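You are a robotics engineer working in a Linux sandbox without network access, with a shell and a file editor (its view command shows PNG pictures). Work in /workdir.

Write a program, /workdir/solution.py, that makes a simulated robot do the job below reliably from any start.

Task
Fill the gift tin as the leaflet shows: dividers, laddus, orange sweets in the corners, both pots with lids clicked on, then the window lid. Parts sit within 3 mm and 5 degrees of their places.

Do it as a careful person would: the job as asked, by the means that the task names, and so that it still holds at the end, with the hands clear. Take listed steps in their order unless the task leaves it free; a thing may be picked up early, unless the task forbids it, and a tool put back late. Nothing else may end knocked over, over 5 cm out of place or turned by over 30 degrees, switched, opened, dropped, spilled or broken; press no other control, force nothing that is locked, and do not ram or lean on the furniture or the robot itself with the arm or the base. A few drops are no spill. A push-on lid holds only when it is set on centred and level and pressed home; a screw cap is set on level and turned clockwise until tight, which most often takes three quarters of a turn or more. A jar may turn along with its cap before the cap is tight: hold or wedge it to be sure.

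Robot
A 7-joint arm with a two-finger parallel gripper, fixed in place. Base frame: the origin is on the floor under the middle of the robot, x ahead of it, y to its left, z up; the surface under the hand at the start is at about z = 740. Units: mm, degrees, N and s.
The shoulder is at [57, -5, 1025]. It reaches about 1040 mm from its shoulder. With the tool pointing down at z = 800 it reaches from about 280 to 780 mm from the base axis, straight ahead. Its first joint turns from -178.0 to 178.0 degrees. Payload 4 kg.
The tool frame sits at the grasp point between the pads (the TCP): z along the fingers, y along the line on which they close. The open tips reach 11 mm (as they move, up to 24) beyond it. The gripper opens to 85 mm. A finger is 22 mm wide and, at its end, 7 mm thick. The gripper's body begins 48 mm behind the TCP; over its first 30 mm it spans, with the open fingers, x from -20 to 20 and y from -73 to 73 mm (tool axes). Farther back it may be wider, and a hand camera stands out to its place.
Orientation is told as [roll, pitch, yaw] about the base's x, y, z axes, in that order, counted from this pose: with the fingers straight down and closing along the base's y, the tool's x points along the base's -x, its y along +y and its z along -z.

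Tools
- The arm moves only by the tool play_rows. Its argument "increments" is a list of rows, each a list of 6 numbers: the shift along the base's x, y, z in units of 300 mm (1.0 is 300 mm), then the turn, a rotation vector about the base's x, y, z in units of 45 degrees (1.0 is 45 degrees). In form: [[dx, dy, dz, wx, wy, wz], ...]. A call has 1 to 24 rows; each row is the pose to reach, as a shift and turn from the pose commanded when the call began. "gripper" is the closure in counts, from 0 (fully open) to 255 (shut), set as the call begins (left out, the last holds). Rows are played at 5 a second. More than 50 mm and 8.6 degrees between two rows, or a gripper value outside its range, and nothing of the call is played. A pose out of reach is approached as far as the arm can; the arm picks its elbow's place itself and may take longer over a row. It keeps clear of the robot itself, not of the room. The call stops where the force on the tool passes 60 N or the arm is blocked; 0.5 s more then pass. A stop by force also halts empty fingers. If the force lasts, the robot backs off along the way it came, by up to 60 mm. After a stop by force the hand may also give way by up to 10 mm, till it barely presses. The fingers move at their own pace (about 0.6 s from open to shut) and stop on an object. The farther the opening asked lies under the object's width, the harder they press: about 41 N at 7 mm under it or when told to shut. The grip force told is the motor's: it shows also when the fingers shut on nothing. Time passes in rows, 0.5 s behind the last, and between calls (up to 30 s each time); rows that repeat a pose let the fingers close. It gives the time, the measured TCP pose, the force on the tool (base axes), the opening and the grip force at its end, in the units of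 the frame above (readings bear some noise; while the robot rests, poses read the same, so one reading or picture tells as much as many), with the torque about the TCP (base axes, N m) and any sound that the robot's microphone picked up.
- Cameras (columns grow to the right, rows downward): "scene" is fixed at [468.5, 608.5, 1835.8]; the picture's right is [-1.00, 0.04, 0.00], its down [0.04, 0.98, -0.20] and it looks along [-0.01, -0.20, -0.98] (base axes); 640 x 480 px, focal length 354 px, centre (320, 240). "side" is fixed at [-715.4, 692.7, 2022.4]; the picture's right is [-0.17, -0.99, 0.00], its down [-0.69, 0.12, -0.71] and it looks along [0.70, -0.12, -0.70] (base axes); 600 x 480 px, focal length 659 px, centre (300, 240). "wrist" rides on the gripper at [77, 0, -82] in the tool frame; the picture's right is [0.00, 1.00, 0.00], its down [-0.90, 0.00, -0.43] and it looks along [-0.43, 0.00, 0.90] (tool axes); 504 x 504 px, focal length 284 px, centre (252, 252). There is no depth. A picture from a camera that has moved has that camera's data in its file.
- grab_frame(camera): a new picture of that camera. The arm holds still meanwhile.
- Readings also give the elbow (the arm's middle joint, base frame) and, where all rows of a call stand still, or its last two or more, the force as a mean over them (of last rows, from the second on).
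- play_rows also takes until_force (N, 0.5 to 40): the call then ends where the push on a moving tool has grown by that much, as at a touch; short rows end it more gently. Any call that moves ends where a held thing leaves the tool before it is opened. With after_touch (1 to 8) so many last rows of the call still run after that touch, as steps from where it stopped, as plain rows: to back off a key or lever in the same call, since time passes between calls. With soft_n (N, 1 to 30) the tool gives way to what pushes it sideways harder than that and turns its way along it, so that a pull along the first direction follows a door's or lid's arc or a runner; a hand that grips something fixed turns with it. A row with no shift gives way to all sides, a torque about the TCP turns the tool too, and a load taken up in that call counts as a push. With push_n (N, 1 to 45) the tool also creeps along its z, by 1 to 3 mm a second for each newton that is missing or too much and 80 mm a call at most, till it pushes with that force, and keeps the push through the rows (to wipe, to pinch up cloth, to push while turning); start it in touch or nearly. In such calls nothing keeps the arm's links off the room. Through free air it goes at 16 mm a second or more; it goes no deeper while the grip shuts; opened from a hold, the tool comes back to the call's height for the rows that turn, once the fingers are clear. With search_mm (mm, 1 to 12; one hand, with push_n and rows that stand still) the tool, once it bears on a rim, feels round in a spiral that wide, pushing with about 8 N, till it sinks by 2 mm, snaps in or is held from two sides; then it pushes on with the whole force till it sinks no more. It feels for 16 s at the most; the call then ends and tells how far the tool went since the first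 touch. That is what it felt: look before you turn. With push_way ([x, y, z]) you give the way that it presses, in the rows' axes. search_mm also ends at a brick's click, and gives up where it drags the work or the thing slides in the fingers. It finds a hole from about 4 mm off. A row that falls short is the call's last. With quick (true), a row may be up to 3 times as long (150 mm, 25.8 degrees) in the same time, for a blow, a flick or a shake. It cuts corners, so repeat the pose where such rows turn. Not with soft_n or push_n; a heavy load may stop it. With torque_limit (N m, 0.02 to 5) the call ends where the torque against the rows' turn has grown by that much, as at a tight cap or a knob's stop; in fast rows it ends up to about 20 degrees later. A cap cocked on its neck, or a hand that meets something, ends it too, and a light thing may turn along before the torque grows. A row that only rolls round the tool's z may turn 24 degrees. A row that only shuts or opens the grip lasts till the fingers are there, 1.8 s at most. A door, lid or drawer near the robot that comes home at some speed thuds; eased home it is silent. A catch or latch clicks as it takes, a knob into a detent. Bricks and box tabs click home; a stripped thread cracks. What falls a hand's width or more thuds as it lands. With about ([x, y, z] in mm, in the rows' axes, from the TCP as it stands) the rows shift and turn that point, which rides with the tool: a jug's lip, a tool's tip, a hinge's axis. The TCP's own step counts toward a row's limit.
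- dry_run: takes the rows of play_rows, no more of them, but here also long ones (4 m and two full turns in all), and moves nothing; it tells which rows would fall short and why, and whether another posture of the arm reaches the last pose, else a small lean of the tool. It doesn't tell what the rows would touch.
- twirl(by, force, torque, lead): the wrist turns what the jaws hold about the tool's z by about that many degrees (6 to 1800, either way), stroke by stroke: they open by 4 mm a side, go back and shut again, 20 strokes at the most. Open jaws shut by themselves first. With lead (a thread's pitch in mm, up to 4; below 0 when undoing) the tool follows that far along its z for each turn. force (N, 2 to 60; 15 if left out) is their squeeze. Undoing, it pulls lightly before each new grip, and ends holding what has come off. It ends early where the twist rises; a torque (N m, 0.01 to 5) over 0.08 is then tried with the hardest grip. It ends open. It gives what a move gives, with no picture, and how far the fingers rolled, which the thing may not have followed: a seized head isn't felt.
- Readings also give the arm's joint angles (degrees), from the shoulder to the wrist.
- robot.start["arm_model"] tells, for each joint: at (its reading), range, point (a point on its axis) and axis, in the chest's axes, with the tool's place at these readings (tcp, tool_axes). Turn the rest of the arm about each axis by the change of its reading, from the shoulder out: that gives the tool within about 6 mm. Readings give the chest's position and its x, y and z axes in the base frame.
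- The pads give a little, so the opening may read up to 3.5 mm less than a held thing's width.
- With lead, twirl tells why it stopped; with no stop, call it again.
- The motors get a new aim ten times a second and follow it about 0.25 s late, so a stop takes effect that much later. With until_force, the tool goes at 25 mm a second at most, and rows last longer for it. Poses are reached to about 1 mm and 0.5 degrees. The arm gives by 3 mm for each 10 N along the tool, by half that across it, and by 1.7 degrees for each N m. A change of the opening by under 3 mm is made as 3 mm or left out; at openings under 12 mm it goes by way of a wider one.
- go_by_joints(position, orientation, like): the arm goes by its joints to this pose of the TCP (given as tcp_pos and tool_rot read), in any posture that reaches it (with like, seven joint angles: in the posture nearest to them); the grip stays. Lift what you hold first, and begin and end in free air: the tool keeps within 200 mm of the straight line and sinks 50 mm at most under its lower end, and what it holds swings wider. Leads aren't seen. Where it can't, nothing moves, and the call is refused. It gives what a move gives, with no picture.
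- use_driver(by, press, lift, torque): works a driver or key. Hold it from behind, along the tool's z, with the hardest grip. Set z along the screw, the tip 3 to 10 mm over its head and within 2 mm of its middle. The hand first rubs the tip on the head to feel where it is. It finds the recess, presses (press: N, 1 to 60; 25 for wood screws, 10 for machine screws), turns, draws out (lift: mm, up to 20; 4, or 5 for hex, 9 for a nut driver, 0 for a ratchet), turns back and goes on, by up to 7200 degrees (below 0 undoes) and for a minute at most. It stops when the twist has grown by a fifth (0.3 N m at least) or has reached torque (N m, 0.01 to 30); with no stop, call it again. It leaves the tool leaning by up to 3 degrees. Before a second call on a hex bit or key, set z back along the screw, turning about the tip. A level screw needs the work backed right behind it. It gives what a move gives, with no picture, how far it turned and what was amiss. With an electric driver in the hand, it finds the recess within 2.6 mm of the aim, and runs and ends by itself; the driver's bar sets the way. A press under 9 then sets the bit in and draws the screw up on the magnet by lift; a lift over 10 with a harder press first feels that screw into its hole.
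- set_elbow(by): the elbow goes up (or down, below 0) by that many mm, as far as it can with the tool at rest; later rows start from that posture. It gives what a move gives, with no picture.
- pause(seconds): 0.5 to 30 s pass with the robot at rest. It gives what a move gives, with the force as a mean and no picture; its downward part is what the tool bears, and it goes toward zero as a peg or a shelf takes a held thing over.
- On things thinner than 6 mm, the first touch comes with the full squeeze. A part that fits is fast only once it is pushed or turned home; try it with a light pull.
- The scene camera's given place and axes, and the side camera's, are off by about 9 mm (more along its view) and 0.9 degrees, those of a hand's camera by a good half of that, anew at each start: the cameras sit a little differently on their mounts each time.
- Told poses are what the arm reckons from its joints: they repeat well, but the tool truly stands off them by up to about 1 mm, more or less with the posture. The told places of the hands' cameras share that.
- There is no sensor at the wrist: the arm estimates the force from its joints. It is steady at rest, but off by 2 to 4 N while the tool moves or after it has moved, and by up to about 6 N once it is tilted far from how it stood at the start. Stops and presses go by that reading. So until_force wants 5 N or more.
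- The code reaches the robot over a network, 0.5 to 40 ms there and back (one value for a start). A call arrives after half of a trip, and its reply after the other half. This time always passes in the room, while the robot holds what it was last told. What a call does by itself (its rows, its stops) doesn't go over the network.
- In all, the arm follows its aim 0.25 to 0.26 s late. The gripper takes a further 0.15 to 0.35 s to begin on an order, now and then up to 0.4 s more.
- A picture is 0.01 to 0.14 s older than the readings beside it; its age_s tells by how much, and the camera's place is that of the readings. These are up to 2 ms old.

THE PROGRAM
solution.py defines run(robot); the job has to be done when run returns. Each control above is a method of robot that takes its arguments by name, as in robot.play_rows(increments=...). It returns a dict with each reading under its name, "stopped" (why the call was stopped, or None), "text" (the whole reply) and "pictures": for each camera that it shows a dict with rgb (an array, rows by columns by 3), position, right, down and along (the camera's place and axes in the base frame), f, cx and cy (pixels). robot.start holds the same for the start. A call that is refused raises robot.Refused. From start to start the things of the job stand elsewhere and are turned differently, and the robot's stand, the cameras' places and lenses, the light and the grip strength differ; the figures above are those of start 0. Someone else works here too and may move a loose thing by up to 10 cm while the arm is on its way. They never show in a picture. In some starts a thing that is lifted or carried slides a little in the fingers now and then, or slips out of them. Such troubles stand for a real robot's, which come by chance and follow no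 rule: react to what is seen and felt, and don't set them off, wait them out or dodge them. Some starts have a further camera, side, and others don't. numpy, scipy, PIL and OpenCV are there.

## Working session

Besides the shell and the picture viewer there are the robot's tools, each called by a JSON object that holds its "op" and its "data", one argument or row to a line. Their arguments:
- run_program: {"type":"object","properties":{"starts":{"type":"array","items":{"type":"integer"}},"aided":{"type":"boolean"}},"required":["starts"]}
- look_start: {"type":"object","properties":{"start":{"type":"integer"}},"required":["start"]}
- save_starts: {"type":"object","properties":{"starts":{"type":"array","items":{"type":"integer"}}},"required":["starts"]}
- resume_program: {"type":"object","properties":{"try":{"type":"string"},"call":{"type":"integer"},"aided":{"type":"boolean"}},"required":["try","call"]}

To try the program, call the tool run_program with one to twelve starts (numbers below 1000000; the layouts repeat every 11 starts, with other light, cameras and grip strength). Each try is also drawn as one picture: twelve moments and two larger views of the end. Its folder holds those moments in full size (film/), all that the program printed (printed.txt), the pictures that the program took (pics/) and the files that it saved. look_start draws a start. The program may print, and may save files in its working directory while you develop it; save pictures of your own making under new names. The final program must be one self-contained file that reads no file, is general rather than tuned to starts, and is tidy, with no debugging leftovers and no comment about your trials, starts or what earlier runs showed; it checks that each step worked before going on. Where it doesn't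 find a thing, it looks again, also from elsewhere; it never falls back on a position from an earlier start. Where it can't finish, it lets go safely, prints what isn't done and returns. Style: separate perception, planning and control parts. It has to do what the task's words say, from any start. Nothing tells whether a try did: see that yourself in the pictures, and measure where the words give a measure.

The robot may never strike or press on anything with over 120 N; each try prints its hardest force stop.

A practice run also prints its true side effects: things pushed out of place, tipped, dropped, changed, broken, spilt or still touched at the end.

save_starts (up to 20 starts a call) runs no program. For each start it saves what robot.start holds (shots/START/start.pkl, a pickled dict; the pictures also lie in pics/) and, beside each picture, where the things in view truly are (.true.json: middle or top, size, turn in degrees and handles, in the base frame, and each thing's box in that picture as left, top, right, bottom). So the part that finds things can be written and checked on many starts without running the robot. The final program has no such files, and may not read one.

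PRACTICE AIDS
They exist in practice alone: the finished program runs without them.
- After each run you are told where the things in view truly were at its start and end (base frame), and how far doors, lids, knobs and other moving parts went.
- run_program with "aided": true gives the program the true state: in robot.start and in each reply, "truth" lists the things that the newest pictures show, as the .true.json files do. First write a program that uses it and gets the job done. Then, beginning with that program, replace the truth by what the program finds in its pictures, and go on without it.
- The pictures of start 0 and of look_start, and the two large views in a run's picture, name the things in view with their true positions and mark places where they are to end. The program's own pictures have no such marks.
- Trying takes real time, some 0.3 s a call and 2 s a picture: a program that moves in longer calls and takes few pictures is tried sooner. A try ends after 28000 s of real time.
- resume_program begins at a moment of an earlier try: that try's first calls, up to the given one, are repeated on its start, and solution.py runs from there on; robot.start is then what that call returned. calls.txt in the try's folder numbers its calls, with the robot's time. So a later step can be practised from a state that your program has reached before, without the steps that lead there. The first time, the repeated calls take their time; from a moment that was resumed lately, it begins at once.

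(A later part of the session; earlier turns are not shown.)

```bash
cd /workdir && cat src/30_planning.py src/31_grips.py src/40_control.py
```

```text
# ----------------------------------------------------------------------------------------------
# Planning: obstacles, reach and routes. The hand's heading is the side on which its camera rides;
# a lean points the fingers that way.
# ----------------------------------------------------------------------------------------------

WRIST_BEHIND_TCP, WRIST_REACH, HEADING_RANGE = 309.4, 712.0, 135.0
CARRY_HEIGHT = 62.0


def hand_rotation(heading, lean=0.0):
    return turn("z", heading) @ turn("y", -lean) @ np.diag([1.0, -1.0, -1.0])


def heading_of(tool):
    return wrap(yaw_of(tool) + 180)


def lean_of(tool):
    return np.degrees(np.arctan2(tool[2, 0], -tool[2, 2]))


def finger_points(gap):
    """Points on both fingers, in the tool frame."""
    points = []
    for back, thickness in ((0, 7.3), (6, 9), (14, 13), (24, 17), (36, 21)):
        across = gap / 2 + np.linspace(0, thickness, 4)
        points.append(box_corners(span(11, 2.75), np.r_[across, -across], [tip_reach(gap) - back]))
    return np.vstack(points)


def hand_points(gap):
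    """Points on the fingers, the palm, the hand camera and the wrist, in the tool frame."""
    return np.vstack([finger_points(gap),
                      box_corners((-20, 0, 20), np.linspace(-1, 1, 7) * (50 + gap / 3.7), (-48, -78)),
                      box_corners((55, 80, 105), (-26, 0, 26), (-68, -115)),
                      box_corners((-46, 20, 90), (-46, 0, 46), (-130, -190, -260))])


@dataclass
class Obstacle:
    """Something that stands on the table: a box, a cylinder, or a board that rises along its y."""

    pose: np.ndarray
    half: tuple
    height: float
    is_round: bool = False
    slope: float = None

    def top(self, points, margin):
        """Its height under each point that comes within the margin."""
        x, y, _ = apply(inverse(self.pose), points).T
        if self.is_round:
            within = np.hypot(x, y) < self.half[0] + margin
        else:
            within = np.hypot(np.maximum(np.abs(x) - self.half[0], 0),
                              np.maximum(np.abs(y) - self.half[1], 0)) < margin
        height = self.height
        if self.slope:
            height = np.minimum(height, (y + self.half[1] + margin) * self.slope)
        return np.where(within, self.pose[2, 3] + height, -np.inf)


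def obstacles_of(kind, pose):
    if kind is TIN:
        return tin_obstacles(pose)
    if kind is LEAFLET:
        return [Obstacle(pose @ level(0, 110, 0), (LEAFLET_HALF, 110), LEAFLET_HEIGHT,
                         slope=LEAFLET_HEIGHT / LEAFLET_DEPTH)]
    if kind is WINDOW_LID:
        return [Obstacle(pose, LID_HALF, LID_HEIGHT + 1), Obstacle(pose, BOW_HALF, BOW_TOP)]
    if kind is POT:
        return [Obstacle(pose, (21.5, 21.5), kind.height, True)]
    if kind is POT_LID:
        return [Obstacle(pose, (23, 23), kind.height, True)]
    if kind in SWEETS:
        return [Obstacle(pose, kind.half, 28, True), Obstacle(pose, (15, 15), kind.height, True)]
    return [Obstacle(pose, kind.half, kind.height, kind.is_round)]


def tin_obstacles(tin):
    """The frame and the four walls of the tin."""
    (a, b), (c, d) = TIN_INSIDE, TIN_OUTSIDE
    obstacles = []
    for s in (1, -1):
        obstacles += [Obstacle(tin @ level(s * (a + c) / 2, 0, 0), ((c - a) / 2, d), RIM_HEIGHT),
                      Obstacle(tin @ level(0, s * (b + d) / 2, 0), (c, (d - b) / 2), RIM_HEIGHT),
                      Obstacle(tin @ level(s * (FRAME_HALF[0] - 10), 0, 0), (10, FRAME_HALF[1]), FRAME_HEIGHT),
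                      Obstacle(tin @ level(0, s * (FRAME_HALF[1] - 10), 0), (FRAME_HALF[0], 10), FRAME_HEIGHT)]
    return obstacles


def intrusion(points, obstacles, margin):
    """How far these points have to rise to be clear of the obstacles."""
    return max([0.0] + [np.max(obstacle.top(points, margin) - points[:, 2]) for obstacle in obstacles])


class Reach:
    """Where the arm can hold its tool, and the ways between such poses."""

    def __init__(self, start):
        points = np.array(start["arm_model"]["point"])
        self.shoulder = np.array(start["chest position"]) + np.r_[points[0, :2], points[1, 2]]

    def polar(self, point):
        x, y = point[:2] - self.shoulder[:2]
        return np.hypot(x, y), np.degrees(np.arctan2(y, x))

    def point(self, radius, bearing, height):
        return np.r_[self.shoulder[:2], height] + turn("z", bearing)[:, 0] * radius

    def twist(self, tool):
        """The hand's heading, counted from straight away from the shoulder."""
        return wrap(heading_of(tool) - self.polar(tool[:3, 3])[1])

    def stretch(self, tool):
        return np.linalg.norm(tool[:3, 3] - WRIST_BEHIND_TCP * tool[:3, 2] - self.shoulder)

    def allows(self, *tools):
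        return all(260 < self.stretch(t) < WRIST_REACH and abs(self.twist(t)) < HEADING_RANGE for t in tools)

    def route(self, start, goal, last_joint, is_clear):
        """Poses on an arc round the shoulder, drawn in where reach or an obstacle asks for it."""
        first, last = (np.r_[self.polar(t[:3, 3]), t[2, 3], self.twist(t), lean_of(t)] for t in (start, goal))
        first[3] = last_joint + wrap(first[3] - last_joint)
        change = last - first
        length = np.linalg.norm(goal[:3, 3] - start[:3, 3])
        count = int(max(length / 36, np.hypot(change[1] + change[3], change[4]) / 6.3)) + 1
        poses = []
        for share in np.arange(1, count) / count:
            radius, bearing, height, twist, lean = first + change * (0.8 * share + 0.1 - 0.1 * np.cos(np.pi * share))
            for inward in np.arange(0, 200, 5):
                pose = frame(self.point(radius - inward, bearing, height), hand_rotation(bearing + twist, lean))
                if self.stretch(pose) < WRIST_REACH + 5 and is_clear(pose):
                    break
            poses.append(pose)
        return poses + [goal]
# ----------------------------------------------------------------------------------------------
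# Planning: places in the tin, grips and view points
# ----------------------------------------------------------------------------------------------

HOVER, POT_LID_SEAT, WINDOW_LID_SEAT = 60.0, 26.6, 18.2


def cells(columns, rows):
    return [level(column * CELL_PITCH, row * CELL_PITCH, TIN_FLOOR) for column in columns for row in rows]


# The steps in the order of the leaflet, each with its places in the tin's frame.
PLACES = {
    LONG_DIVIDER: cells([0], (0.5, -0.5)),
    SHORT_DIVIDER: [place @ level(0, 0, 0, 90) for place in cells((0, 1, -1), [0])],
    POT: cells((0.5, -0.5), [0]),
    POT_LID: [raised(place, POT_LID_SEAT) for place in cells((0.5, -0.5), [0])],
    LADDU: cells((0.5, -0.5), (1, -1)) + cells((1.5, -1.5), [0]),
    ORANGE: cells((1.5, -1.5), (1, -1)),
    WINDOW_LID: [level(0, 0, WINDOW_LID_SEAT)],
}


@dataclass(frozen=True)
class Handling:
    """How a kind of part is held."""

    width: float        # between the pads
    approach: float     # opening on the way down
    squeeze: float      # opening asked while it is held
    release: float      # opening for letting go
    tips: float         # height of the finger tips over its foot
    higher: float       # how much higher they may take it
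    over: float = 30.0  # how far over its place it halts for a look
    drop: float = 0.0   # how far over its place it may be let go
    ahead: float = 0.0  # how far ahead of its middle it is taken


HANDLING = {
    LONG_DIVIDER: Handling(3, 16, 0, 12, 9, 4, ahead=16),
    SHORT_DIVIDER: Handling(3, 16, 0, 12, 9, 4, ahead=-5),
    POT: Handling(39.7, 54, 33, 45, 19, 9, over=41, drop=5),
    POT_LID: Handling(41.2, 56, 33, 48, 1.5, 2),
    LADDU: Handling(36.5, 52, 28, 41, 19.5, 1.5, over=41, drop=9),
    ORANGE: Handling(36.5, 52, 28, 41, 19.5, 1.5, over=41, drop=9),
    WINDOW_LID: Handling(26, 50, 0, 42, LID_HEIGHT + 3, 6, over=39),
}


def grip_pose(kind, thing, heading, lean):
    """The tool's pose for holding a thing that stands upright."""
    handling, rotation = HANDLING[kind], hand_rotation(heading, lean)
    tipped = np.sin(np.radians(lean))
    tips = thing[:3, 3] + turn("z", heading) @ (handling.ahead + 12 * tipped, 0, handling.tips + 11 * tipped)
    return frame(tips - rotation[:, 2] * tip_reach(handling.width), rotation)


def rise_to_clear(tool, gaps, obstacles, margin=1.2):
    """How far the hand has to rise so that its fingers can move between two openings."""
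    points = apply(tool, np.vstack([hand_points(max(gaps)), finger_points(min(gaps))]))
    return intrusion(points - UP * margin, obstacles, margin)


def grip_turns(kind):
    """The hand's possible headings, counted from the thing's x, each with a cost."""
    if kind is WINDOW_LID:
        return [(side + skew, abs(skew)) for side in range(0, 360, 90) for skew in range(-24, 25, 4)]
    return [(side, 0) for side in range(0, 360, 15 if kind.is_round else 180)]


def is_near(thing, place):
    """Whether a thing stands so near its place that it only has to be shifted."""
    return np.linalg.norm(thing[:3, 3] - place[:3, 3]) < 9 and abs(wrap(yaw_of(thing) - yaw_of(place))) < 5


@dataclass
class Transfer:
    """The tool's pose for taking a part, and by how much the part ends turned in its place."""

    cost: float
    grip: np.ndarray
    spin: float


def plan_transfer(reach, kind, thing, place, around_thing, around_place):
    """The best way to take a thing and set it in its place; None if there is none."""
    handling, best = HANDLING[kind], None
    spins = [0] if is_near(thing, place) else range(0, 360, 15 if kind.is_round else 180)
    for lean, (side, side_cost) in itertools.product(range(0, 64, 3), grip_turns(kind)):
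        cost = 0.4 * lean + side_cost
        grip = grip_pose(kind, thing, yaw_of(thing) + side, lean)
        if (best and cost > best.cost) or not reach.allows(grip, raised(grip, HOVER)):
            continue
        rise = rise_to_clear(grip, (handling.approach, handling.width), around_thing)
        if rise > handling.higher:
            continue
        grip = raised(grip, rise)
        cost += 2 * rise + abs(reach.twist(grip)) / 90
        for spin in spins:
            tool = place @ level(0, 0, 0, spin) @ inverse(thing) @ grip
            total = cost + abs(reach.twist(tool) - 15) / 90 + (4 if spin and kind.is_round else 0)
            if (best and total > best.cost) or not reach.allows(tool, raised(tool, HOVER)):
                continue
            drop = rise_to_clear(tool, (handling.release, handling.width), around_place)
            if drop <= handling.drop and not (best and total + drop > best.cost):
                best = Transfer(total + drop, grip, spin)
    return best


def plan_centring(reach, kind, thing, place, around):
    """The tool's pose and opening for shutting the fingers on a round part so that it slides to its place."""
    handling, miss, best = HANDLING[kind], offset(place, thing)[:3], (np.inf, None, None)
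    for lean, heading in itertools.product(range(0, 40, 6), range(0, 360, 15)):
        tool = grip_pose(kind, place, yaw_of(place) + heading, lean)
        pushed, left = abs(miss @ tool[:3, 1]), abs(miss @ np.cross(UP, tool[:3, 1]))
        gap = handling.width + 2 * pushed + 4
        cost = left + 0.03 * lean + abs(reach.twist(tool)) / 400
        if cost < best[0] and reach.allows(tool, raised(tool, HOVER)):
            rise = rise_to_clear(tool, (gap, handling.width), around)
            if rise < handling.higher + 6 and cost + 0.1 * rise < best[0]:
                best = cost + 0.1 * rise, raised(tool, rise), gap
    return best[1:]


def view_pose(reach, mount, target, distance, heading, is_clear, least_lean=10):
    """A tool pose from which the hand camera sees the target, clear of the fingers."""
    sight = mount[:3, :3] @ unit([0, -0.18, 1])
    for shorter, lean in itertools.product((1, 0.8, 0.6), range(least_lean, 66, 3)):
        rotation = hand_rotation(heading, lean)
        tool = frame(target - rotation @ (mount[:3, 3] + sight * distance / shorter), rotation)
        if reach.allows(tool) and is_clear(tool):
            return tool
    return None
# ----------------------------------------------------------------------------------------------
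# Control
# ----------------------------------------------------------------------------------------------

ROW_UNITS, ROWS_PER_CALL, ROW_TURN = np.repeat([300.0, 45.0], 3), 24, 8.0
DOWN, GIVE_PER_NEWTON = [0.0, 0.0, -1.0], 0.3


class Mishap(Exception):
    """A step went wrong; it may be tried again."""


class Arm:
    """The robot's moves and its latest readings."""

    def __init__(self, robot):
        self.robot = robot
        self.asked_gap = OPEN_GAP
        self.clicks = 0
        self._note(robot.start)
        self.aim = self.pose

    def _note(self, reply):
        rotation = Rotation.from_euler("xyz", reply["tool_rot"], degrees=True).as_matrix()
        self.pose = frame(reply["tcp_pos"], rotation @ TOOL_DOWN)
        self.joints, self.gap = reply["joint angles"], reply["finger_gap"]
        self.force, self.stopped = np.array(reply["contact_force"]), reply["stopped"]
        self.clicks += bool(re.search(r"heard:.*(snap|click)", reply["text"]))

    def _play(self, poses, **options):
        """Plays rows. They count from the commanded pose, of which aim is the running estimate."""
        rows = [(offset(self.aim, pose) / ROW_UNITS).tolist() for pose in poses]
        closure = int(np.clip(round(255 * (1 - self.asked_gap / OPEN_GAP)), 0, 255))
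        try:
            self._note(self.robot.play_rows(increments=rows, gripper=closure, **options))
        except self.robot.Refused as refusal:
            raise Mishap(f"a move was refused ({refusal})") from refusal
        miss = offset(poses[-1], self.pose)
        self.aim = moved(poses[-1], np.where(np.abs(miss) < 1.3, 0.3 * miss, miss))

    def _follow(self, waypoints, step, **options):
        poses = []
        for start, goal in zip([self.aim] + waypoints, waypoints):
            way = offset(start, goal)
            count = int(max(np.linalg.norm(way[:3]) / step, np.linalg.norm(way[3:]) / min(ROW_TURN, step))) + 1
            poses += [moved(start, way * (i + 1) / count) for i in range(count)]
        while poses:
            first = offset(self.aim, poses[0])
            if np.linalg.norm(first[3:]) > 30 or np.linalg.norm(first[:3]) > 120:
                raise Mishap("the arm fell behind its way")
            if np.linalg.norm(first[:3]) > 49 or np.linalg.norm(first[3:]) > 8.5:
                poses.insert(0, moved(self.aim, first / 2))
                continue
            self._play(poses[:ROWS_PER_CALL], **options)
            poses = [] if self.stopped else poses[ROWS_PER_CALL:]

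    def move(self, waypoints, step=45.0, gap=None):
        """Goes through the waypoints in free air, in rows of at most step mm."""
        self.asked_gap = self.asked_gap if gap is None else gap
        for way in (waypoints, waypoints[-1:]):
            self._follow(way, step)
            if self.stopped:
                raise Mishap(self.stopped)
            if np.abs(offset(self.pose, waypoints[-1])).max() < 2:
                return

    def rest(self, seconds=0.5):
        self._note(self.robot.pause(seconds=seconds))

    def grip(self, gap):
        """Sets the opening and waits for the fingers."""
        self.asked_gap = gap
        self._play([self.aim] * 3)

    def feel(self, goal, force=6.0, step=1.5):
        """Creeps toward the goal till it touches something; tells how far above the goal it ends."""
        self._follow([goal], step, until_force=force)
        return self.pose[2, 3] - goal[2, 3]

    def wiggle(self, goal, radius):
        """Sinks to the goal in two small circles, so that a part that bears on an edge slips past it."""
        above = self.aim[2, 3] - goal[2, 3]
        poses = [moved(goal, np.r_[turn("z", 45 * row)[:2, 0] * radius, above * max(1 - row / 8, 0),
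                                   0, 0, 0.3 * radius * np.sin(row * np.pi / 8)]) for row in range(1, 17)]
        self._play(poses + [goal])
        if self.stopped:
            raise Mishap(self.stopped)
        self.aim = goal

    def press(self, force):
        """Pushes straight down; the arm's sideways give is made up for afterwards."""
        start = self.pose
        self._play([self.aim] * 6, push_n=force, push_way=DOWN)
        self._play([shifted(self.aim, offset(self.pose, start)[:3] * (1, 1, 0))] * 3, push_n=force, push_way=DOWN)

    def back_off(self, height):
        """Takes a push off and rises by that height."""
        goal = raised(self.pose, height)
        for _ in range(5):
            self._follow([raised(goal, GIVE_PER_NEWTON * max(self.force[2] - 3, 0))], 5)
            if self.pose[2, 3] > goal[2, 3] - 1:
                return
```

```bash
cd /workdir && cat src/50_bench.py
```

```text
# ----------------------------------------------------------------------------------------------
# The job: getting about, looking, and keeping track of the parts
# ----------------------------------------------------------------------------------------------

@dataclass(eq=False)
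class Part:
    """A part, where it was last seen, and the number of its place once it sits there."""

    kind: Kind
    pose: np.ndarray
    place: int = None
    clicked: bool = False


class Bench:
    """What is known about the things on the table, and the hand's ways among them."""

    def __init__(self, robot):
        self.arm = Arm(robot)
        self.eyes = Eyes(robot, self.arm)
        self.reach = Reach(robot.start)
        self.table, self.tray_yaw = TABLE_HEIGHT, 0.0
        self.fixtures, self.parts, self.missed_at = {}, [], []
        self.tin_in_doubt = False
        self.load = np.zeros((0, 3))

    @property
    def tin(self):
        return self.fixtures[TIN]

    def loose(self, kind):
        return [part for part in self.parts if part.kind is kind and part.place is None]

    def forget(self, part):
        self.parts.remove(part)
        self.missed_at.append(part.pose)

    def obstacles(self, near, but=()):
        things = list(self.fixtures.items()) + [(p.kind, p.pose) for p in self.parts if p not in but]
        return [obstacle for kind, pose in things if kind is LEAFLET or apart(pose, near) < 300
                for obstacle in obstacles_of(kind, pose)]

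    # Getting about

    def clears_leaflet(self, tool, margin=20):
        if LEAFLET not in self.fixtures:
            return True
        points = apply(tool, np.vstack([hand_points(self.arm.asked_gap), self.load]))
        return intrusion(points, obstacles_of(LEAFLET, self.fixtures[LEAFLET]), margin) == 0

    def lifted(self, tool):
        """The pose, raised if need be till the hand and its load pass over everything."""
        lowest = apply(tool, np.vstack([finger_points(0), finger_points(OPEN_GAP), self.load]))[:, 2].min()
        return raised(tool, max(0.0, self.table + CARRY_HEIGHT - lowest))

    def travel(self, goal, gap=None):
        """Goes up, across and down to the goal; the opening changes once the hand is up."""
        arm, above = self.arm, self.lifted(goal)
        if self.lifted(arm.aim)[2, 3] > arm.aim[2, 3] + 6:
            arm.move([raised(arm.aim, 6), self.lifted(arm.aim)], 15)
        route = self.reach.route(arm.aim, above, arm.joints[6], self.clears_leaflet)
        if goal[2, 3] < above[2, 3] - 1:
            route += [moved(above, offset(above, goal) * share) for share in (0.3, 0.6, 0.85, 1)]
        arm.move(route, 20 if len(self.load) else 45, gap)

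    def look(self, target, distance, twist=0.0, least_lean=10):
        """A picture from the hand camera, with the fingers open, of what stands at a pose."""
        middle = raised(target, 20)[:3, 3]
        tool = view_pose(self.reach, self.eyes.mount, middle, distance, self.reach.polar(middle)[1] + twist,
                         lambda pose: self.clears_leaflet(pose, 35), least_lean)
        if tool is None:
            raise Mishap("no view point is within reach")
        self.travel(self.lifted(tool), OPEN_GAP)
        return self.eyes.wrist()

    def park(self, bearing=0.0):
        """Draws the hand in, out of the fixed cameras' way."""
        self.travel(frame(self.reach.point(330, bearing, self.table + 300), hand_rotation(bearing)), OPEN_GAP)

    # Finding

    def overviews(self):
        """Pictures from the fixed cameras, with the hand parked here and there."""
        for bearing in (0, -40, 35):
            self.park(bearing)
            for name in self.eyes.fixed_cameras:
                yield self.eyes.fixed(name)

    def survey(self):
        """Finds the tin and the leaflet, calibrates the hand camera and counts the parts."""
        for view in self.overviews():
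            found = {kind: spot(kind, view, self.reach.shoulder, 1200, self.table) for kind in (TIN, LEAFLET)}
            self.fixtures.update({kind: poses[0] for kind, poses in found.items() if poses})
            if len(self.fixtures) == len(found) and self.calibrate():
                break
        else:
            raise Mishap("the tin or the leaflet wasn't found")
        for kind, places in PLACES.items():
            for hint in self.hints(kind, view):
                if len(self.loose(kind)) < len(places):
                    self.scan(kind, hint)
        on_tray = [part for part in self.parts if part.kind in (POT,) + SWEETS]
        if len(on_tray) > 3:
            rows = row_direction([part.pose for part in on_tray])
            self.tray_yaw = yaw_of(self.tin) + wrap(rows - yaw_of(self.tin), 180)
        for part in self.parts:
            if part.kind.is_round:
                part.pose = level(*part.pose[:3, 3], self.tray_yaw)

    def calibrate(self):
        """Measures the hand camera's true place together with the tin; tells whether that worked."""
        views = [self.look(self.tin, 230, twist, lean) for twist, lean in ((0, 12), (-90, 8), (90, 8))]
        self.eyes.mount_error = mount_from_gripper(views[0]).x
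        for view in views:
            view.camera = view.tool @ self.eyes.mount
        for rough in spot(TIN, views[0], self.tin[:3, 3], 200, self.table)[:1]:
            rough, _ = refine(tin_outline, views[:1], rough, (9, 9, 1, FIXED, FIXED, 3), (8, 4, 2),
                              [span(8, 1), span(8, 1), [0], [0], [0], span(3, 1)])
            self.eyes.mount_error, tin, fit = mount_and_tin(views, self.eyes.mount_error, rough)
            if fit.share > 0.7:
                self.fixtures[TIN], self.table = tin, tin[2, 3]
                return True
        return False

    def measure_tin(self, view):
        """Updates the tin's pose from a close view."""
        tin, fit = refine(rim_outline, [view], self.tin, (1, 1, FIXED, FIXED, FIXED, 0.4), (6, 3, 2))
        if fit.share > 0.5:
            self.fixtures[TIN] = level(*tin[:2, 3], self.tin[2, 3], yaw_of(tin))
        elif fit.visible > 20 and fit.share < 0.3:
            self.tin_in_doubt = True
            raise Mishap("the tin isn't where it was")

    def find_tin(self):
        """Looks for the tin again; what sits in it has gone along."""
        tin = find_box(TIN, self.look(self.tin, 300), self.tin[:3, 3], 200, self.table)
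        if tin is None:
            raise Mishap("the tin wasn't found")
        tin = level(*tin[:3, 3], yaw_of(self.tin) + wrap(yaw_of(tin) - yaw_of(self.tin), 180))
        for part in self.parts:
            if lies_in(self.tin, part.pose):
                part.pose = tin @ inverse(self.tin) @ part.pose
        self.fixtures[TIN], self.tin_in_doubt = tin, False

    def hints(self, kind, view):
        """Places at which a fixed camera shows something like a part of this kind."""
        leaflet = box_corners((-LEAFLET_HALF, LEAFLET_HALF), [0], [0])
        leaflet = np.vstack([leaflet, leaflet + (0, LEAFLET_DEPTH, LEAFLET_HEIGHT)])
        printed = view.cover([apply(self.fixtures[LEAFLET], leaflet)])
        for pose in spot(RACK if kind in DIVIDERS else kind, view, self.reach.shoulder, 1100, self.table, 0.4):
            known = any(part.kind.is_round and apart(part.pose, pose) < 30 for part in self.parts)
            if not known and view.shows(view.project(pose[:3, 3]), 1 - printed):
                yield pose

    def scan(self, kind, target):
        """Looks round a place for parts of this kind, and notes the round ones of any kind."""
        try:
            view = self.look(target, 230 if kind in DIVIDERS else 280)
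        except Mishap as mishap:
            print(f"Can't look there: {mishap}.")
            return
        if kind in DIVIDERS:
            rack = find_box(RACK, view, target[:3, 3], 200, self.table)
            if rack is not None:
                self.fixtures[RACK] = rack
                for found in find_dividers(view, rack):
                    self.note(*found)
        if kind is WINDOW_LID:
            self.note(kind, find_box(kind, view, target[:3, 3], 200, self.table))
        if not kind.is_round:
            for place in PLACES[kind]:
                self.note(kind, confirm(kind, view, self.tin @ place, SEATED[kind]))
        self.note_round(view, target, 180)

    def note_round(self, view, middle, reach):
        for kind in ROUND_KINDS:
            for pose in find_round(kind, view, middle[:3, 3], reach, self.table, self.tin):
                self.note(kind, level(*pose[:3, 3], self.tray_yaw))

    def note(self, kind, pose):
        """Enters a part that was seen, or updates the loose one that it is."""
        if pose is None:
            return
        same = [part for part in self.parts if part.kind is kind and apart(part.pose, pose) < 20]
        if not same:
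            self.parts.append(Part(kind, pose))
        elif same[0].place is None:
            same[0].pose = pose

    def places_to_search(self, kind):
        """What the fixed cameras hint at, then the whole table."""
        for view in self.overviews():
            yield from itertools.islice(self.hints(kind, view), 4)
        top, bearing = self.eyes.fixed(), self.reach.polar(self.tin[:3, 3])[1]
        for radius, aside in itertools.product((620, 860, 400), (0, 22, 44, 66, -22, -44, -66)):
            point = self.reach.point(radius, bearing + aside, self.table)
            if top.shows(top.project(point), top.clear):
                yield frame(point)

    def find(self, kind):
        """The loose parts of this kind, after a look wherever something has gone astray."""
        if self.tin_in_doubt:
            self.find_tin()
        while self.missed_at:
            self.scan(kind, self.missed_at.pop())
        targets = self.places_to_search(kind)
        while not self.loose(kind):
            target = next(targets, None)
            if target is None:
                raise Mishap(f"no {kind.name} was found")
            self.scan(kind, target)
        return self.loose(kind)
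```

```bash
cd /workdir && cat src/60_packer.py; for f in dev/build.sh dev/debug.py dev/resume.py dev/t5.py dev/t6.py dev/sub.py dev/lg.sh; do echo "#### $f"; cat $f; done
```

```text
# ----------------------------------------------------------------------------------------------
# The job: moving the parts into the tin
# ----------------------------------------------------------------------------------------------

# A part counts as sitting in its place within these limits; they ease with each try at centring it.
TOLERANCES, HEIGHT_TOLERANCE, TILT_TOLERANCE = (1.8, 1.8, 2.2, 2.6), 2.8, 3.0
ENTRY_HEIGHT, PRESS_GAP, MISHAPS_PER_STEP = 25.0, 14.0, 10


class Packer:
    """Takes one part after the other, sets it in its place and checks it there."""

    def __init__(self, bench):
        self.bench, self.arm, self.eyes = bench, bench.arm, bench.eyes
        self.part = self.held = None

    def open_places(self, kind):
        taken = [part.place for part in self.bench.parts if part.kind is kind]
        return [number for number in range(len(PLACES[kind])) if number not in taken]

    def open_steps(self):
        return [kind for kind in PLACES if self.open_places(kind)]

    def place_pose(self, kind, number):
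        return self.bench.tin @ PLACES[kind][number]

    def pack(self):
        """Works through the steps, going back to an earlier one if its part is found amiss."""
        mishaps = dict.fromkeys(PLACES, 0)
        while self.open_steps():
            kind = self.open_steps()[0]
            try:
                self.fill_place(kind)
            except Mishap as mishap:
                print(f"{kind.name.capitalize()}: {mishap}.")
                self.recover()
                mishaps[kind] += 1
                if mishaps[kind] > MISHAPS_PER_STEP:
                    raise

    def fill_place(self, kind):
        part, number = self.choose(kind)
        in_place = is_near(part.pose, self.place_pose(kind, number)) and (kind is not POT_LID or part.clicked)
        if not in_place or not (kind.is_round or self.sits(part, number, self.look_at(kind, number))):
            if kind is WINDOW_LID and not in_place:
                self.inspect()
            part, number = self.transfer(kind)
        self.settle(part, number)

    def transfer(self, kind):
        part, number, plan = self.approach(kind)
        self.take(part, plan.grip)
        self.set_in(number, plan.spin)
        self.let_go()
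        if kind is POT_LID and not part.clicked:
            self.press_home(part)
        return part, number

    # Taking

    def choose(self, kind):
        """The next part and place: first what lies amiss in the tin, else the farthest part."""
        bench, numbers = self.bench, self.open_places(kind)
        part = max(bench.find(kind), key=lambda p: (lies_in(bench.tin, p.pose), bench.reach.polar(p.pose[:3, 3])[0]))
        if not lies_in(bench.tin, part.pose):
            return part, numbers[0]
        number = min(numbers, key=lambda n: apart(self.place_pose(kind, n), part.pose))
        place_yaw = yaw_of(self.place_pose(kind, number))
        turned = 0 if kind.is_round else wrap(yaw_of(part.pose) - place_yaw, 180)
        part.pose = level(*part.pose[:3, 3], place_yaw + turned)
        return part, number

    def around(self, pose, part):
        """What the fingers have to keep clear of near a pose, when they handle this part."""
        own = [p for p in self.bench.parts if p is part and p.kind is not WINDOW_LID
               or p.kind is POT and part.kind is POT_LID and apart(p.pose, pose) < 15]
        return self.bench.obstacles(pose, own)

    def plan(self, part, number):
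        bench, place = self.bench, self.place_pose(part.kind, number)
        around_place = [] if part.kind is WINDOW_LID else self.around(place, part)
        plan = plan_transfer(bench.reach, part.kind, part.pose, place, self.around(part.pose, part), around_place)
        if plan is None:
            bench.forget(part)
            raise Mishap("there is no room to take it")
        return plan

    def approach(self, kind):
        """Hovers over the next part and measures it there; gives it, its place's number and the plan."""
        bench = self.bench
        for _ in range(6):
            part, number = self.choose(kind)
            bench.travel(raised(self.plan(part, number).grip, HOVER), OPEN_GAP)
            view = self.eyes.wrist()
            pose = confirm(kind, view, part.pose)
            if pose is None:
                bench.forget(part)
            bench.note_round(view, part.pose, 120)
            if pose is not None:
                part.pose = pose
                return part, number, self.plan(part, number)
        raise Mishap("it isn't where it was seen")

    def holds(self):
        handling = HANDLING[self.part.kind]
        return handling.squeeze + 1.5 < self.arm.gap < handling.approach - 6

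    def straddle(self, tool, gap):
        """Lowers the open fingers to a pose."""
        self.bench.travel(raised(tool, 45), gap)
        if self.arm.feel(tool, 7, 3) > 2.5:
            raise Mishap("the fingers met something on the way down")

    def take(self, part, grip):
        arm, handling = self.arm, HANDLING[part.kind]
        self.part = part
        self.straddle(grip, handling.approach)
        arm.grip(handling.squeeze)
        if not self.holds():
            raise Mishap("the fingers didn't get it")
        self.held = inverse(arm.pose) @ part.pose
        self.held[1, 3] = 0
        along, across = (span(half, half / 2) for half in part.kind.half)
        self.bench.load = apply(self.held, box_corners(along, across, [0]))

    # Setting in

    def goal_for(self, place):
        return place @ inverse(self.held)

    def measure_held(self, view):
        """Notes how the part sits in the fingers, if it has slid."""
        kind, expected = self.part.kind, view.tool @ self.held
        if kind.is_round:
            spread = (3, 3, 3, FIXED, FIXED, FIXED)
        else:
            spread = (3, 3, 3, 2, 2, 3) if kind is WINDOW_LID else (3, 1, 1, FIXED, FIXED, 0.5)
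        pose, fit = refine(kind.outline, [view], expected, spread, (8, 4, 2),
                           inside=kind.colour if kind in SWEETS else None)
        if fit.share > 0.45 and not (kind in SWEETS and np.linalg.norm(offset(pose, expected)[:3]) < 2):
            self.held = inverse(view.tool) @ pose
        if kind.is_round:
            view.hide(apply(view.tool @ self.held, lathe([(kind.half[0], 0), (kind.half[0], kind.height)])))

    def target(self, number, spin, view=None):
        """Where the held part has to go; a pot lid goes where its pot stands in the view."""
        kind = self.part.kind
        place = self.place_pose(kind, number) @ level(0, 0, 0, spin)
        if kind is POT_LID:
            pot = next(p for p in self.bench.parts if p.kind is POT and p.place == number)
            if view is not None:
                pose, fit = refine(POT.outline, [view], pot.pose, standing(POT), (7, 3, 2))
                pot.pose = pose if fit.hits > 14 and fit.share > 0.55 else pot.pose
            place[:2, 3] = pot.pose[:2, 3]
        return place

    def set_in(self, number, spin):
        """Carries the held part over its place, looks, and sets it in; it may take several tries."""
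        bench, kind = self.bench, self.part.kind
        handling = HANDLING[kind]
        for _ in range(3):
            bench.travel(raised(self.goal_for(self.target(number, spin)), handling.over))
            view = self.eyes.wrist()
            if not self.holds():
                raise Mishap("it has left the fingers")
            self.measure_held(view)
            if kind is not WINDOW_LID:
                bench.measure_tin(view)
            place = self.target(number, spin, view)
            self.arm.move([raised(self.goal_for(place), handling.over - 2)], 5)
            lower = self.cap if kind is POT_LID else self.lower if kind.is_round else self.seat
            if lower(place):
                return
            self.arm.back_off(5)
        bench.missed_at.append(place)
        raise Mishap("it won't go into its place")

    def lower(self, place):
        """Lowers a round part into its cell as far as the fingers can follow it."""
        handling, goal = HANDLING[self.part.kind], self.goal_for(place)
        drop = rise_to_clear(goal, (handling.release, handling.width), self.around(place, self.part))
        return self.arm.feel(raised(goal, drop), 6, 2.5) < 4 and self.holds()

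    def seat(self, place):
        """Lowers a close-fitting part, feeling for the way in wherever it meets an edge."""
        arm, goal = self.arm, self.goal_for(place)
        height, stalls = arm.feel(raised(goal, ENTRY_HEIGHT), 6, 2.5) + ENTRY_HEIGHT, 0
        while height > 6 and stalls < 10 and self.holds():
            arm.wiggle(raised(goal, height - 3), min(1 + 0.4 * stalls, 3))
            stalls = stalls + 1 if arm.pose[2, 3] - goal[2, 3] > height - 1 else 0
            height = arm.pose[2, 3] - goal[2, 3]
        return height <= 6 and self.holds() and arm.feel(raised(goal, -4)) < 8

    def cap(self, place):
        """Sets a pot lid on with a light push; tells whether it has slipped over the pot's neck."""
        arm, goal, clicks = self.arm, self.goal_for(place), self.arm.clicks
        if arm.feel(raised(goal, -4)) > 9:
            return False
        arm.press(10)
        self.part.clicked = arm.clicks > clicks
        return self.holds() and (self.part.clicked or arm.pose[2, 3] < goal[2, 3] + 3)

    def press_home(self, lid):
        """Presses on the middle of a pot lid with the finger tips, ever harder, till it clicks."""
        arm, clicks = self.arm, self.arm.clicks
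        rotation = arm.pose[:3, :3]
        tool = frame(raised(lid.pose, POT_LID.height)[:3, 3] - rotation[:, 2] * tip_reach(PRESS_GAP), rotation)
        tool = raised(tool, 11 * np.sin(np.radians(lean_of(tool))))
        arm.move([raised(arm.aim, 16), raised(tool, 8)], 8)
        arm.grip(PRESS_GAP)
        arm.feel(raised(tool, -5))
        for force in (15, 22, 30, 38, 45):
            if arm.clicks == clicks:
                arm.press(force)
        lid.clicked = arm.clicks > clicks
        arm.back_off(8)
        if not lid.clicked:
            raise Mishap("it doesn't click")

    def let_go(self):
        self.part.pose = self.arm.pose @ self.held
        self.arm.grip(HANDLING[self.part.kind].release)
        self.part = self.held = None
        self.bench.load = np.zeros((0, 3))

    # Checking and recovering

    def look_at(self, kind, number):
        """A view that suits a place: from straight above, or at a slant for a divider's height."""
        bench, place = self.bench, self.place_pose(kind, number)
        if kind is WINDOW_LID:
            return bench.look(place, 230)
        if kind in DIVIDERS:
            place = min((place @ level(0, side, 0) for side in (80, -80)), key=partial(apart, bench.tin))
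        view = bench.look(place, 160, least_lean=16)
        bench.measure_tin(view)
        return view

    def sits(self, part, number, view, tolerance=TOLERANCES[-1]):
        """Whether the view shows the part in its place; it is booked there or as loose accordingly."""
        place = self.place_pose(part.kind, number)
        pose = confirm(part.kind, view, place, SEATED[part.kind])
        part.place = None
        if pose is None:
            self.bench.forget(part)
            raise Mishap(f"no {part.kind.name} shows in its place")
        part.pose, miss = pose, offset(place, pose)
        if np.hypot(*miss[:2]) < tolerance and abs(miss[2]) < HEIGHT_TOLERANCE and max(abs(miss[3:])) < TILT_TOLERANCE:
            part.place = number
        return part.place is not None

    def settle(self, part, number):
        """Checks a part in its place, and pushes a round one to the middle of its cell if need be."""
        kind = part.kind
        for tolerance in TOLERANCES if kind.is_round else TOLERANCES[-1:]:
            if self.sits(part, number, self.look_at(kind, number), tolerance):
                return
            if tolerance < TOLERANCES[-1]:
                self.centre(part, self.place_pose(kind, number))
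        raise Mishap("it sits off its place")

    def centre(self, part, place):
        tool, gap = plan_centring(self.bench.reach, part.kind, part.pose, place, self.around(place, part))
        if tool is None:
            raise Mishap("there is no room to centre it")
        self.straddle(tool, gap)
        self.arm.grip(HANDLING[part.kind].squeeze)
        self.arm.grip(HANDLING[part.kind].release)

    def inspect(self):
        """A last look at the sweets and the pots before the tin is closed."""
        view = self.bench.look(self.bench.tin, 200, least_lean=16)
        self.bench.measure_tin(view)
        for part in list(self.bench.parts):
            if part.kind in (POT_LID,) + SWEETS and part.place is not None:
                place = self.place_pose(part.kind, part.place)
                pose = confirm(part.kind, view, place)
                if pose is None or apart(pose, place) > 2.3:
                    self.settle(part, part.place)

    def recover(self):
        """Frees the hand: what it still holds goes back to where it was taken from."""
        arm, bench, part = self.arm, self.bench, self.part
        if part is None:
            return
        try:
            if self.held is not None and self.holds():
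                bench.travel(raised(self.goal_for(part.pose), 45))
                self.seat(part.pose) if part.kind in DIVIDERS else arm.feel(self.goal_for(part.pose), 6, 2.5)
                self.let_go()
        except Mishap as mishap:
            print(f"Putting it back: {mishap}.")
        if self.part is not None:
            if self.held is not None:
                part.pose = level(*(arm.pose @ self.held)[:2, 3], bench.table)
            bench.forget(part)
            arm.grip(max(arm.asked_gap, HANDLING[part.kind].release))
            self.part = self.held = None
            bench.load = np.zeros((0, 3))


def run(robot):
    bench = Bench(robot)
    packer = Packer(bench)
    try:
        bench.survey()
        packer.pack()
        print("The tin is filled and closed.")
    except Mishap as mishap:
        print(f"Giving up: {mishap}. Not done:", ", ".join(kind.name for kind in packer.open_steps()))
    try:
        bench.park()
    except Mishap as mishap:
        print(f"The hand can't be parked: {mishap}.")
#### dev/build.sh
#!/bin/bash
# build.sh [extra files...]: solution.py = src/* + extras
cd /workdir
python - "$@" <<'P'
import glob,sys
parts=[open(f).read().rstrip('\n') for f in sorted(glob.glob('src/*.py'))+sys.argv[1:]]
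text=parts[0]+'\n\n'+'\n\n\n'.join(parts[1:])+'\n'
open('solution.py','w').write(text); compile(text,'solution.py','exec')
P
#### dev/debug.py
# ---- practice-only tracing ----
import pickle as _pk, os as _os, time as _time, builtins as _bi
np.set_printoptions(precision=2, suppress=True, linewidth=200)
_TRUTH = [None]; _N = [0]; _CALLS = [0]; _LAST = [None]
_LOG = open('log.txt', 'w')
def log(*a): _bi.print(*a, file=_LOG, flush=True)
def print(*a): _bi.print(f'#{_CALLS[0]} v{_N[0]}', *[str(x)[:110] for x in a]); log('!!', *a)
def _f(v, d=1): return '[' + ' '.join(f'{x + 0:.{d}f}' for x in np.round(v, d)) + ']'
_play0 = Arm._play
def _play(self, poses, **o):
    _play0(self, poses, **o)
    extra = [l for l in _LAST[0]['text'].split('\n') if l.split(':')[0] not in ('time','tcp_pos','tool_rot','contact_force','torque','finger_gap','gripper_force','joint angles','elbow','chest position','chest axes','mean force',"joints allow a turn about the tool's z of")]
    log(f'   #{_CALLS[0]} n={len(poses)}', *[f'{k[:5]}={v}' for k, v in o.items() if k != 'push_way'], f'z={self.pose[2,3]:.1f} e' + _f(offset(poses[-1], self.pose)), 'F' + _f(self.force, 0), f'gap {self.gap}/{self.asked_gap:.0f} g{_LAST[0]["gripper_force"]:.0f}', 'q' + _f(self.joints, 0), (self.stopped or '').replace('the force on the tool changed by as much as was asked', 'touch').split(';')[0], *[e for e in extra if e != self.stopped])
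Arm._play = _play
class _Rob:
    def __init__(s, r): s.r = r; s.start = r.start; s.Refused = r.Refused
    def __getattr__(s, n):
        f = getattr(s.r, n)
        def g(**k):
            _CALLS[0] += 1; o = f(**k)
            if 'tcp_pos' in o: _LAST[0] = o
            if n == 'grab_frame': _TRUTH[0] = o.get('truth')
            if n == 'pause' and 'heard' in o['text']: log('   pause', o['text'].split('heard')[1])
            return o
        return g
_wrist0, _fixed0 = Eyes.wrist, Eyes.fixed
def _keep(v, name):
    _N[0] += 1; v.n = _N[0]; log(f'   picture {v.n} {name} call#{_CALLS[0]} by', *[f.name for f in __import__('traceback').extract_stack()[-5:-2]])
    _pk.dump(dict(rgb=np.uint8(np.clip(v.rgb, 0, 255)), f=v.focal, cx=v.centre[0]+.5, cy=v.centre[1]+.5, camera=v.camera, tool=v.tool, gap=v.gap, truth=_TRUTH[0]), open(f'v{v.n:03d}.pkl', 'wb'))
    return v
Eyes.wrist = lambda s: _keep(_wrist0(s), 'wrist')
Eyes.fixed = lambda s, name='scene': _keep(_fixed0(s, name), name)
_refine0 = refine
_OVER = {}; _QUIET = [0]; _FIT = [None]
def refine(outline, views, rough, spread, *a, **k):
    pose, fit = _refine0(outline, views, rough, spread, *a, **k)
    kind = next((q for q in (TIN, RACK, *PLACES) if q.outline is outline), None); name = kind.name if kind else 'rim'
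    v = views[-1]
    col = colour_share(v, kind.colour, apply(pose, SWATCHES[kind])) if kind in SWATCHES else 0
    log(f'   {"." if _QUIET[0] else ""}fit {name} v{v.n} x' + _f(fit.x), f'{fit.hits}/{fit.visible} c{col:.2f} at', _f(pose[:3, 3]), f'{yaw_of(pose):.1f}')
    _OVER.setdefault(v.n, []).append((sightings_of(outline, [v], pose)[0].edges(np.zeros(6))[2], rough, pose, name, _QUIET[0], fit.hits, fit.visible, col))
    return pose, fit
_find_round0 = find_round
def find_round(*a):
    _QUIET[0] = 1
    try: return _find_round0(*a)
    finally: _QUIET[0] = 0
def _trace(cls, name, before=None, after=None):
    f0 = getattr(cls, name)
    def f(s, *a, **k):
        if before: before(s, *a)
        r = f0(s, *a, **k)
        if after: after(s, r, *a)
        return r
    setattr(cls, name, f)
_trace(Packer, 'fill_place', lambda s, k: log('=====', k.name, s.open_places(k)[0], f't={_LAST[0]["time"]:.0f}'))
_trace(Packer, 'plan', None, lambda s, t, part, n: log(f'  plan {t.cost:.1f} at', _f(part.pose[:3, 3]), f'lean {lean_of(t.grip):.0f} twist {s.bench.reach.twist(t.grip):.0f} spin {t.spin} side {wrap(heading_of(t.grip) - yaw_of(part.pose)):.0f} stretch {s.bench.reach.stretch(t.grip):.0f}'))
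for _n in ('seat', 'lower', 'cap'):
    _trace(Packer, _n, None, lambda s, r, place, _n=_n: log(f'  {_n} {r}', _f(offset(s.goal_for(place), s.arm.pose))))
_trace(Bench, 'survey', None, lambda s, r: (log('mount', _f(s.eyes.mount_error, 2), 'tin', _f(s.tin[:3, 3]), f'{yaw_of(s.tin):.1f}'), [log('  part', p.kind.name, _f(p.pose[:3, 3]), f'{yaw_of(p.pose):.0f}') for p in s.parts]))
_trace(Bench, 'forget', lambda s, p: log('  forget', p.kind.name, _f(p.pose[:3, 3])))
def _truth_near(p):
    ts = [t for t in (_TRUTH[0] or []) if 'centre' in t]
    if not ts: return ''
    t = min(ts, key=lambda t: np.linalg.norm(np.array(t['centre']) - p))
    return f"{t['name']} {t['centre']} d{_f(np.array(t['centre']) - p)} yaw {t.get('yaw')} tilt {t.get('tilt')}"
def _held_truth(s, view):
    e = view.tool @ s.held; log('   TRUTH held', _truth_near(apply(e, [0, 0, {WINDOW_LID: 27}.get(s.part.kind, s.part.kind.height / 2)])))
_trace(Packer, 'measure_held', _held_truth)
def _placed_truth(s, part, number, view, *tol):
    e = s.place_pose(part.kind, number); log('   TRUTH placed', _truth_near(apply(e, [0, 0, {WINDOW_LID: 27}.get(part.kind, part.kind.height / 2)])))
_trace(Packer, 'sits', _placed_truth, lambda s, r, part, number, *a: log(f'  sits {r} {part.kind.name} {number}', _f(offset(s.place_pose(part.kind, number), part.pose))))
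_trace(Packer, 'centre', lambda s, part, place: log('  centre', part.kind.name))
def _save(s, k):
    b = s.bench; names = lambda k: k.name
    _pk.dump(dict(parts=[(p.kind.name, p.pose, p.place, p.clicked) for p in b.parts], fixtures={k.name: v for k, v in b.fixtures.items()}, table=b.table, tray_yaw=b.tray_yaw, mount=b.eyes.mount_error, aim=b.arm.aim, gap=b.arm.asked_gap), open(f'state_{_CALLS[0]}.pk', 'wb'))
_trace(Packer, 'fill_place', _save)
_run0 = run
def run(robot):
    try: _run0(_Rob(robot))
    finally: _pk.dump(_OVER, open('over.pk', 'wb'))
#### dev/resume.py
# practice overlay: go on from a saved bench state (RESUME = path of a state file)
def _restore(robot, path):
    st = _pk.load(open(path, 'rb')); kinds = {k.name: k for k in (TIN, RACK, LEAFLET, *PLACES)}
    first = _pk.load(open('/workdir/shots/0/start.pkl', 'rb'))
    robot.start = {**first, **robot.start, 'pictures': {'scene': 0}, 'stopped': None}; _LAST[0] = robot.start
    b = Bench(robot); b.table, b.tray_yaw, b.eyes.mount_error = st['table'], st['tray_yaw'], st['mount']
    b.fixtures = {kinds[k]: v for k, v in st['fixtures'].items()}; b.arm.aim, b.arm.asked_gap = st['aim'], st['gap']
    b.parts = [Part(kinds[p[0]], *p[1:]) for p in st['parts']]; b.missed_at = st.get('missed', [])
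    return b
#### dev/t5.py
# practice overlay: no whole-table search; on a lost part, record the truth round it and stop
def _places(self,kind):
    self.park(); yield from itertools.islice(self.hints(kind,self.eyes.fixed()),2)
Bench.places_to_search=_places
MISHAPS_PER_STEP=3
#### dev/t6.py
import glob as _g
def run(robot):
    robot=_Rob(robot); z=robot.start['tcp_pos']
    path,at=('013_start22/state_90.pk',(702,213)) if z[1]>0 else ('013_start24/state_448.pk',(608,-127)) if z[1]>-200 else ('013_start24/state_468.pk',(579,-276))
    b=_restore(robot,'/workdir/runs/'+path); t=level(*at,740)
    b.look(t,280,least_lean=16)
    R=turn('z',b.reach.polar(t[:3,3])[1])
    for a in ((-20,70,0),(50,0,0),(-20,-70,0)): b.look(shifted(t,R@a),200 if z[1]>0 else 175,least_lean=16)
#### dev/sub.py
def sub(f,a,b,n=1):
    import glob
    f=glob.glob(f'/workdir/src/{f}*')[0] if f[0].isdigit() else f
    t=open(f).read(); assert t.count(a)>=1,(f,a); assert n==0 or t.count(a)==n,(f,a,t.count(a)); open(f,'w').write(t.replace(a,b))
#### dev/lg.sh
#!/bin/bash
# lg.sh run pattern [before] [after]
grep -v '\.fit' /workdir/runs/$1/log.txt | grep -v '   picture' | sed 's/ q\[[^]]*\]//; s/ at \[.*\] -\?[0-9.]*$//; s/; the commanded pose is now the measured one//; s/ 0\.0 0\.0 0\.0\]/]/' | cut -c1-${W:-150} | grep -E -B${3:-0} -A${4:-0} -- "$2"
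```

```bash
cd /workdir && for f in dev/lib.py dev/cases.py dev/ov.py; do echo "#### $f"; cat $f; done; ls runs; ls runs/014_start22 runs/013_start24 | head -100
```

```text
#### dev/lib.py
import pickle,glob,sys,os; sys.path.insert(0,"/workdir/dev")
for _f in sorted(glob.glob('/workdir/src/*.py')):
    exec(compile(open(_f).read(),_f,'exec'))
np.set_printoptions(precision=2,suppress=True,linewidth=200)
def draw(view,pts,cols=((255,0,0),(0,0,255),(255,0,255),(0,255,255),(255,255,0),(0,255,0)),s=2,crop=None,gamma=0.8,rad=16):
    im=cv2.resize(np.uint8(255*np.clip(view.rgb/255,0,1)**gamma),None,fx=s,fy=s,interpolation=cv2.INTER_CUBIC)
    for i,P in enumerate(pts):
        for p in P:
            if np.abs(p).max()<2000: cv2.circle(im,tuple(np.round(((p+.5)*s-.5)*16).astype(int)),rad,cols[i%len(cols)],-1,cv2.LINE_AA,4)
    if crop is not None:
        (x,y),w,h=crop; x=int(np.clip(x-w/2,0,view.size[0]-w)*s); y=int(np.clip(y-h/2,0,view.size[1]-h)*s); im=im[y:y+int(h*s),x:x+int(w*s)]
    return im
def sheet(ims,cols,out='/tmp/m1.png'):
    h=max(i.shape[0] for i in ims); w=max(i.shape[1] for i in ims)
    W=np.zeros((h*(-(-len(ims)//cols)),w*cols,3),np.uint8)
    for k,i in enumerate(ims): W[h*(k//cols):h*(k//cols)+i.shape[0],w*(k%cols):w*(k%cols)+i.shape[1]]=i
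    cv2.imwrite(out,W[:,:,::-1])
def rawview(f,X):
    d=pickle.load(open(f,'rb')); C=np.c_[d['right'],d['down'],d['along']]
    T=frame(d['p'],Rotation.from_matrix(C@CAMERA_MOUNT[:3,:3].T).as_matrix())
    g=colour_gains(d['rgb']); v=View(d,T@CAMERA_MOUNT@nudge(X),np.ones(3) if g is None else g,T,d['gap']); v.truth=d.get('truth'); return v
_J=pickle.load(open('/workdir/dev/joint.pk','rb')); JX={s:z[:6] for s,z in zip(_J[0],_J[4])}; JT={s:z[6:10] for s,z in zip(_J[0],_J[4])}
def jv(s,n): return rawview(f'/workdir/runs/005_start{s}/{n}.pkl',JX[s])
def tri(obs):
    A=np.zeros((3,3));b=np.zeros(3)
    for v,uv in obs:
        d=unit(v.camera[:3,:3]@np.r_[(np.array(uv)-v.centre)/v.focal,1]); M=np.eye(3)-np.outer(d,d); A+=M; b+=M@v.camera[:3,3]
    p=np.linalg.solve(A,b); return p,[float(np.linalg.norm(v.project(p)-uv).round(1)) for v,uv in obs]
JX[4]=np.array([4.09,3.57,-0.54,0.36,0.1,-0.37])
def v4(n): return rawview(f'/workdir/runs/004_start4/{n}.pkl',JX[4])
def startview(s,cam='scene'):
    o=pickle.load(open(f'/workdir/shots/{s}/start.pkl','rb')); p=o['pictures'].get(cam)
    if p is None: return None
    return View(p,frame(p['position'],np.c_[p['right'],p['down'],p['along']]),colour_gains(p['rgb']))
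def rv(run,n):
    d=pickle.load(open(f'{run}/v{n:03d}.pkl','rb')); v=View(d,d['camera'],np.ones(3),d['tool'],d['gap']); v.n=n; v.truth=d.get('truth'); return v
#### dev/cases.py
exec(open('/workdir/dev/lib.py').read())
import re
NAMES={'rava laddu':LADDU,'kesari sweet':ORANGE,'nut powder pot':POT}
def run_tin(run):
    m=re.search(r'tin \[(\S+) (\S+) (\S+)\] (\S+)',open(run+'/log.txt').read()); return level(*map(float,m.groups()))
def views(pattern,by=None):
    for run in sorted(glob.glob(f'/workdir/runs/{pattern}')):
        tin=run_tin(run)
        for m in re.finditer(r'picture (\d+) wrist call#\d+ by (.*)',open(run+'/log.txt').read()):
            if int(m[1])>4 and (by is None or re.search(by,m[2])):
                v=rv(run,int(m[1])); v.run=run; v.by=m[2]; yield v,tin
#### dev/ov.py
# ov.py run cols scale n n ... [crop=x,y,w,h]
exec(open('/workdir/dev/lib.py').read())
a=sys.argv; run=sorted(glob.glob(f'/workdir/runs/*{a[1]}'))[-1]; O=pickle.load(open(run+'/over.pk','rb')) if os.path.exists(run+'/over.pk') else {}
crop=[tuple(map(int,k[5:].split(','))) for k in a if k.startswith('crop=')]; raw='raw' in a
ns=[]
for k in a[4:]:
    if k[0].isdigit(): p=list(map(int,k.split('-'))); ns+=range(p[0],p[-1]+1)
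ims=[]
for n in ns:
    im=draw(rv(run,n),[] if raw else [o[0] for o in O.get(n,[])],s=float(a[3]),rad=12,crop=(crop[0][:2],*crop[0][2:]) if crop else None).copy(); cv2.putText(im,str(n),(4,20),0,.7,(255,255,255),2); ims.append(im)
sheet(ims,int(a[2]))
002_start4
003_start4
004_start4
005_start0
005_start1
005_start2
005_start3
005_start6
005_start7
005_start8
006_start3
007_start3
007_start6
008_start3
009_start3
009_start4
010_start3
010_start4
011_start6
012_start22
012_start23
012_start24
012_start27
012_start29
012_start30
013_start22
013_start23
013_start24
014_start22
runs/013_start24:
calls.txt
film
film.png
log.txt
over.pk
pics
printed.txt
solution.py
state_100.pk
state_125.pk
state_150.pk
state_167.pk
state_184.pk
state_219.pk
state_25.pk
state_257.pk
state_275.pk
state_309.pk
state_327.pk
state_345.pk
state_362.pk
state_405.pk
state_422.pk
state_439.pk
state_448.pk
state_468.pk
state_477.pk
state_50.pk
state_75.pk
v001.pkl
v002.pkl
v003.pkl
v004.pkl
v005.pkl
v006.pkl
v007.pkl
v008.pkl
v009.pkl
v010.pkl
v011.pkl
v012.pkl
v013.pkl
v014.pkl
v015.pkl
v016.pkl
v017.pkl
v018.pkl
v019.pkl
v020.pkl
v021.pkl
v022.pkl
v023.pkl
v024.pkl
v025.pkl
v026.pkl
v027.pkl
v028.pkl
v029.pkl
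v030.pkl
v031.pkl
v032.pkl
v033.pkl
v034.pkl
v035.pkl
v036.pkl
v037.pkl
v038.pkl
v039.pkl
v040.pkl
v041.pkl
v042.pkl
v043.pkl
v044.pkl
v045.pkl
v046.pkl
v047.pkl
v048.pkl
v049.pkl
v050.pkl
v051.pkl
v052.pkl
v053.pkl
v054.pkl
v055.pkl
v056.pkl
v057.pkl
v058.pkl
v059.pkl
v060.pkl
v061.pkl
v062.pkl
v063.pkl
v064.pkl
v065.pkl
v066.pkl
v067.pkl
v068.pkl
v069.pkl
v070.pkl
```

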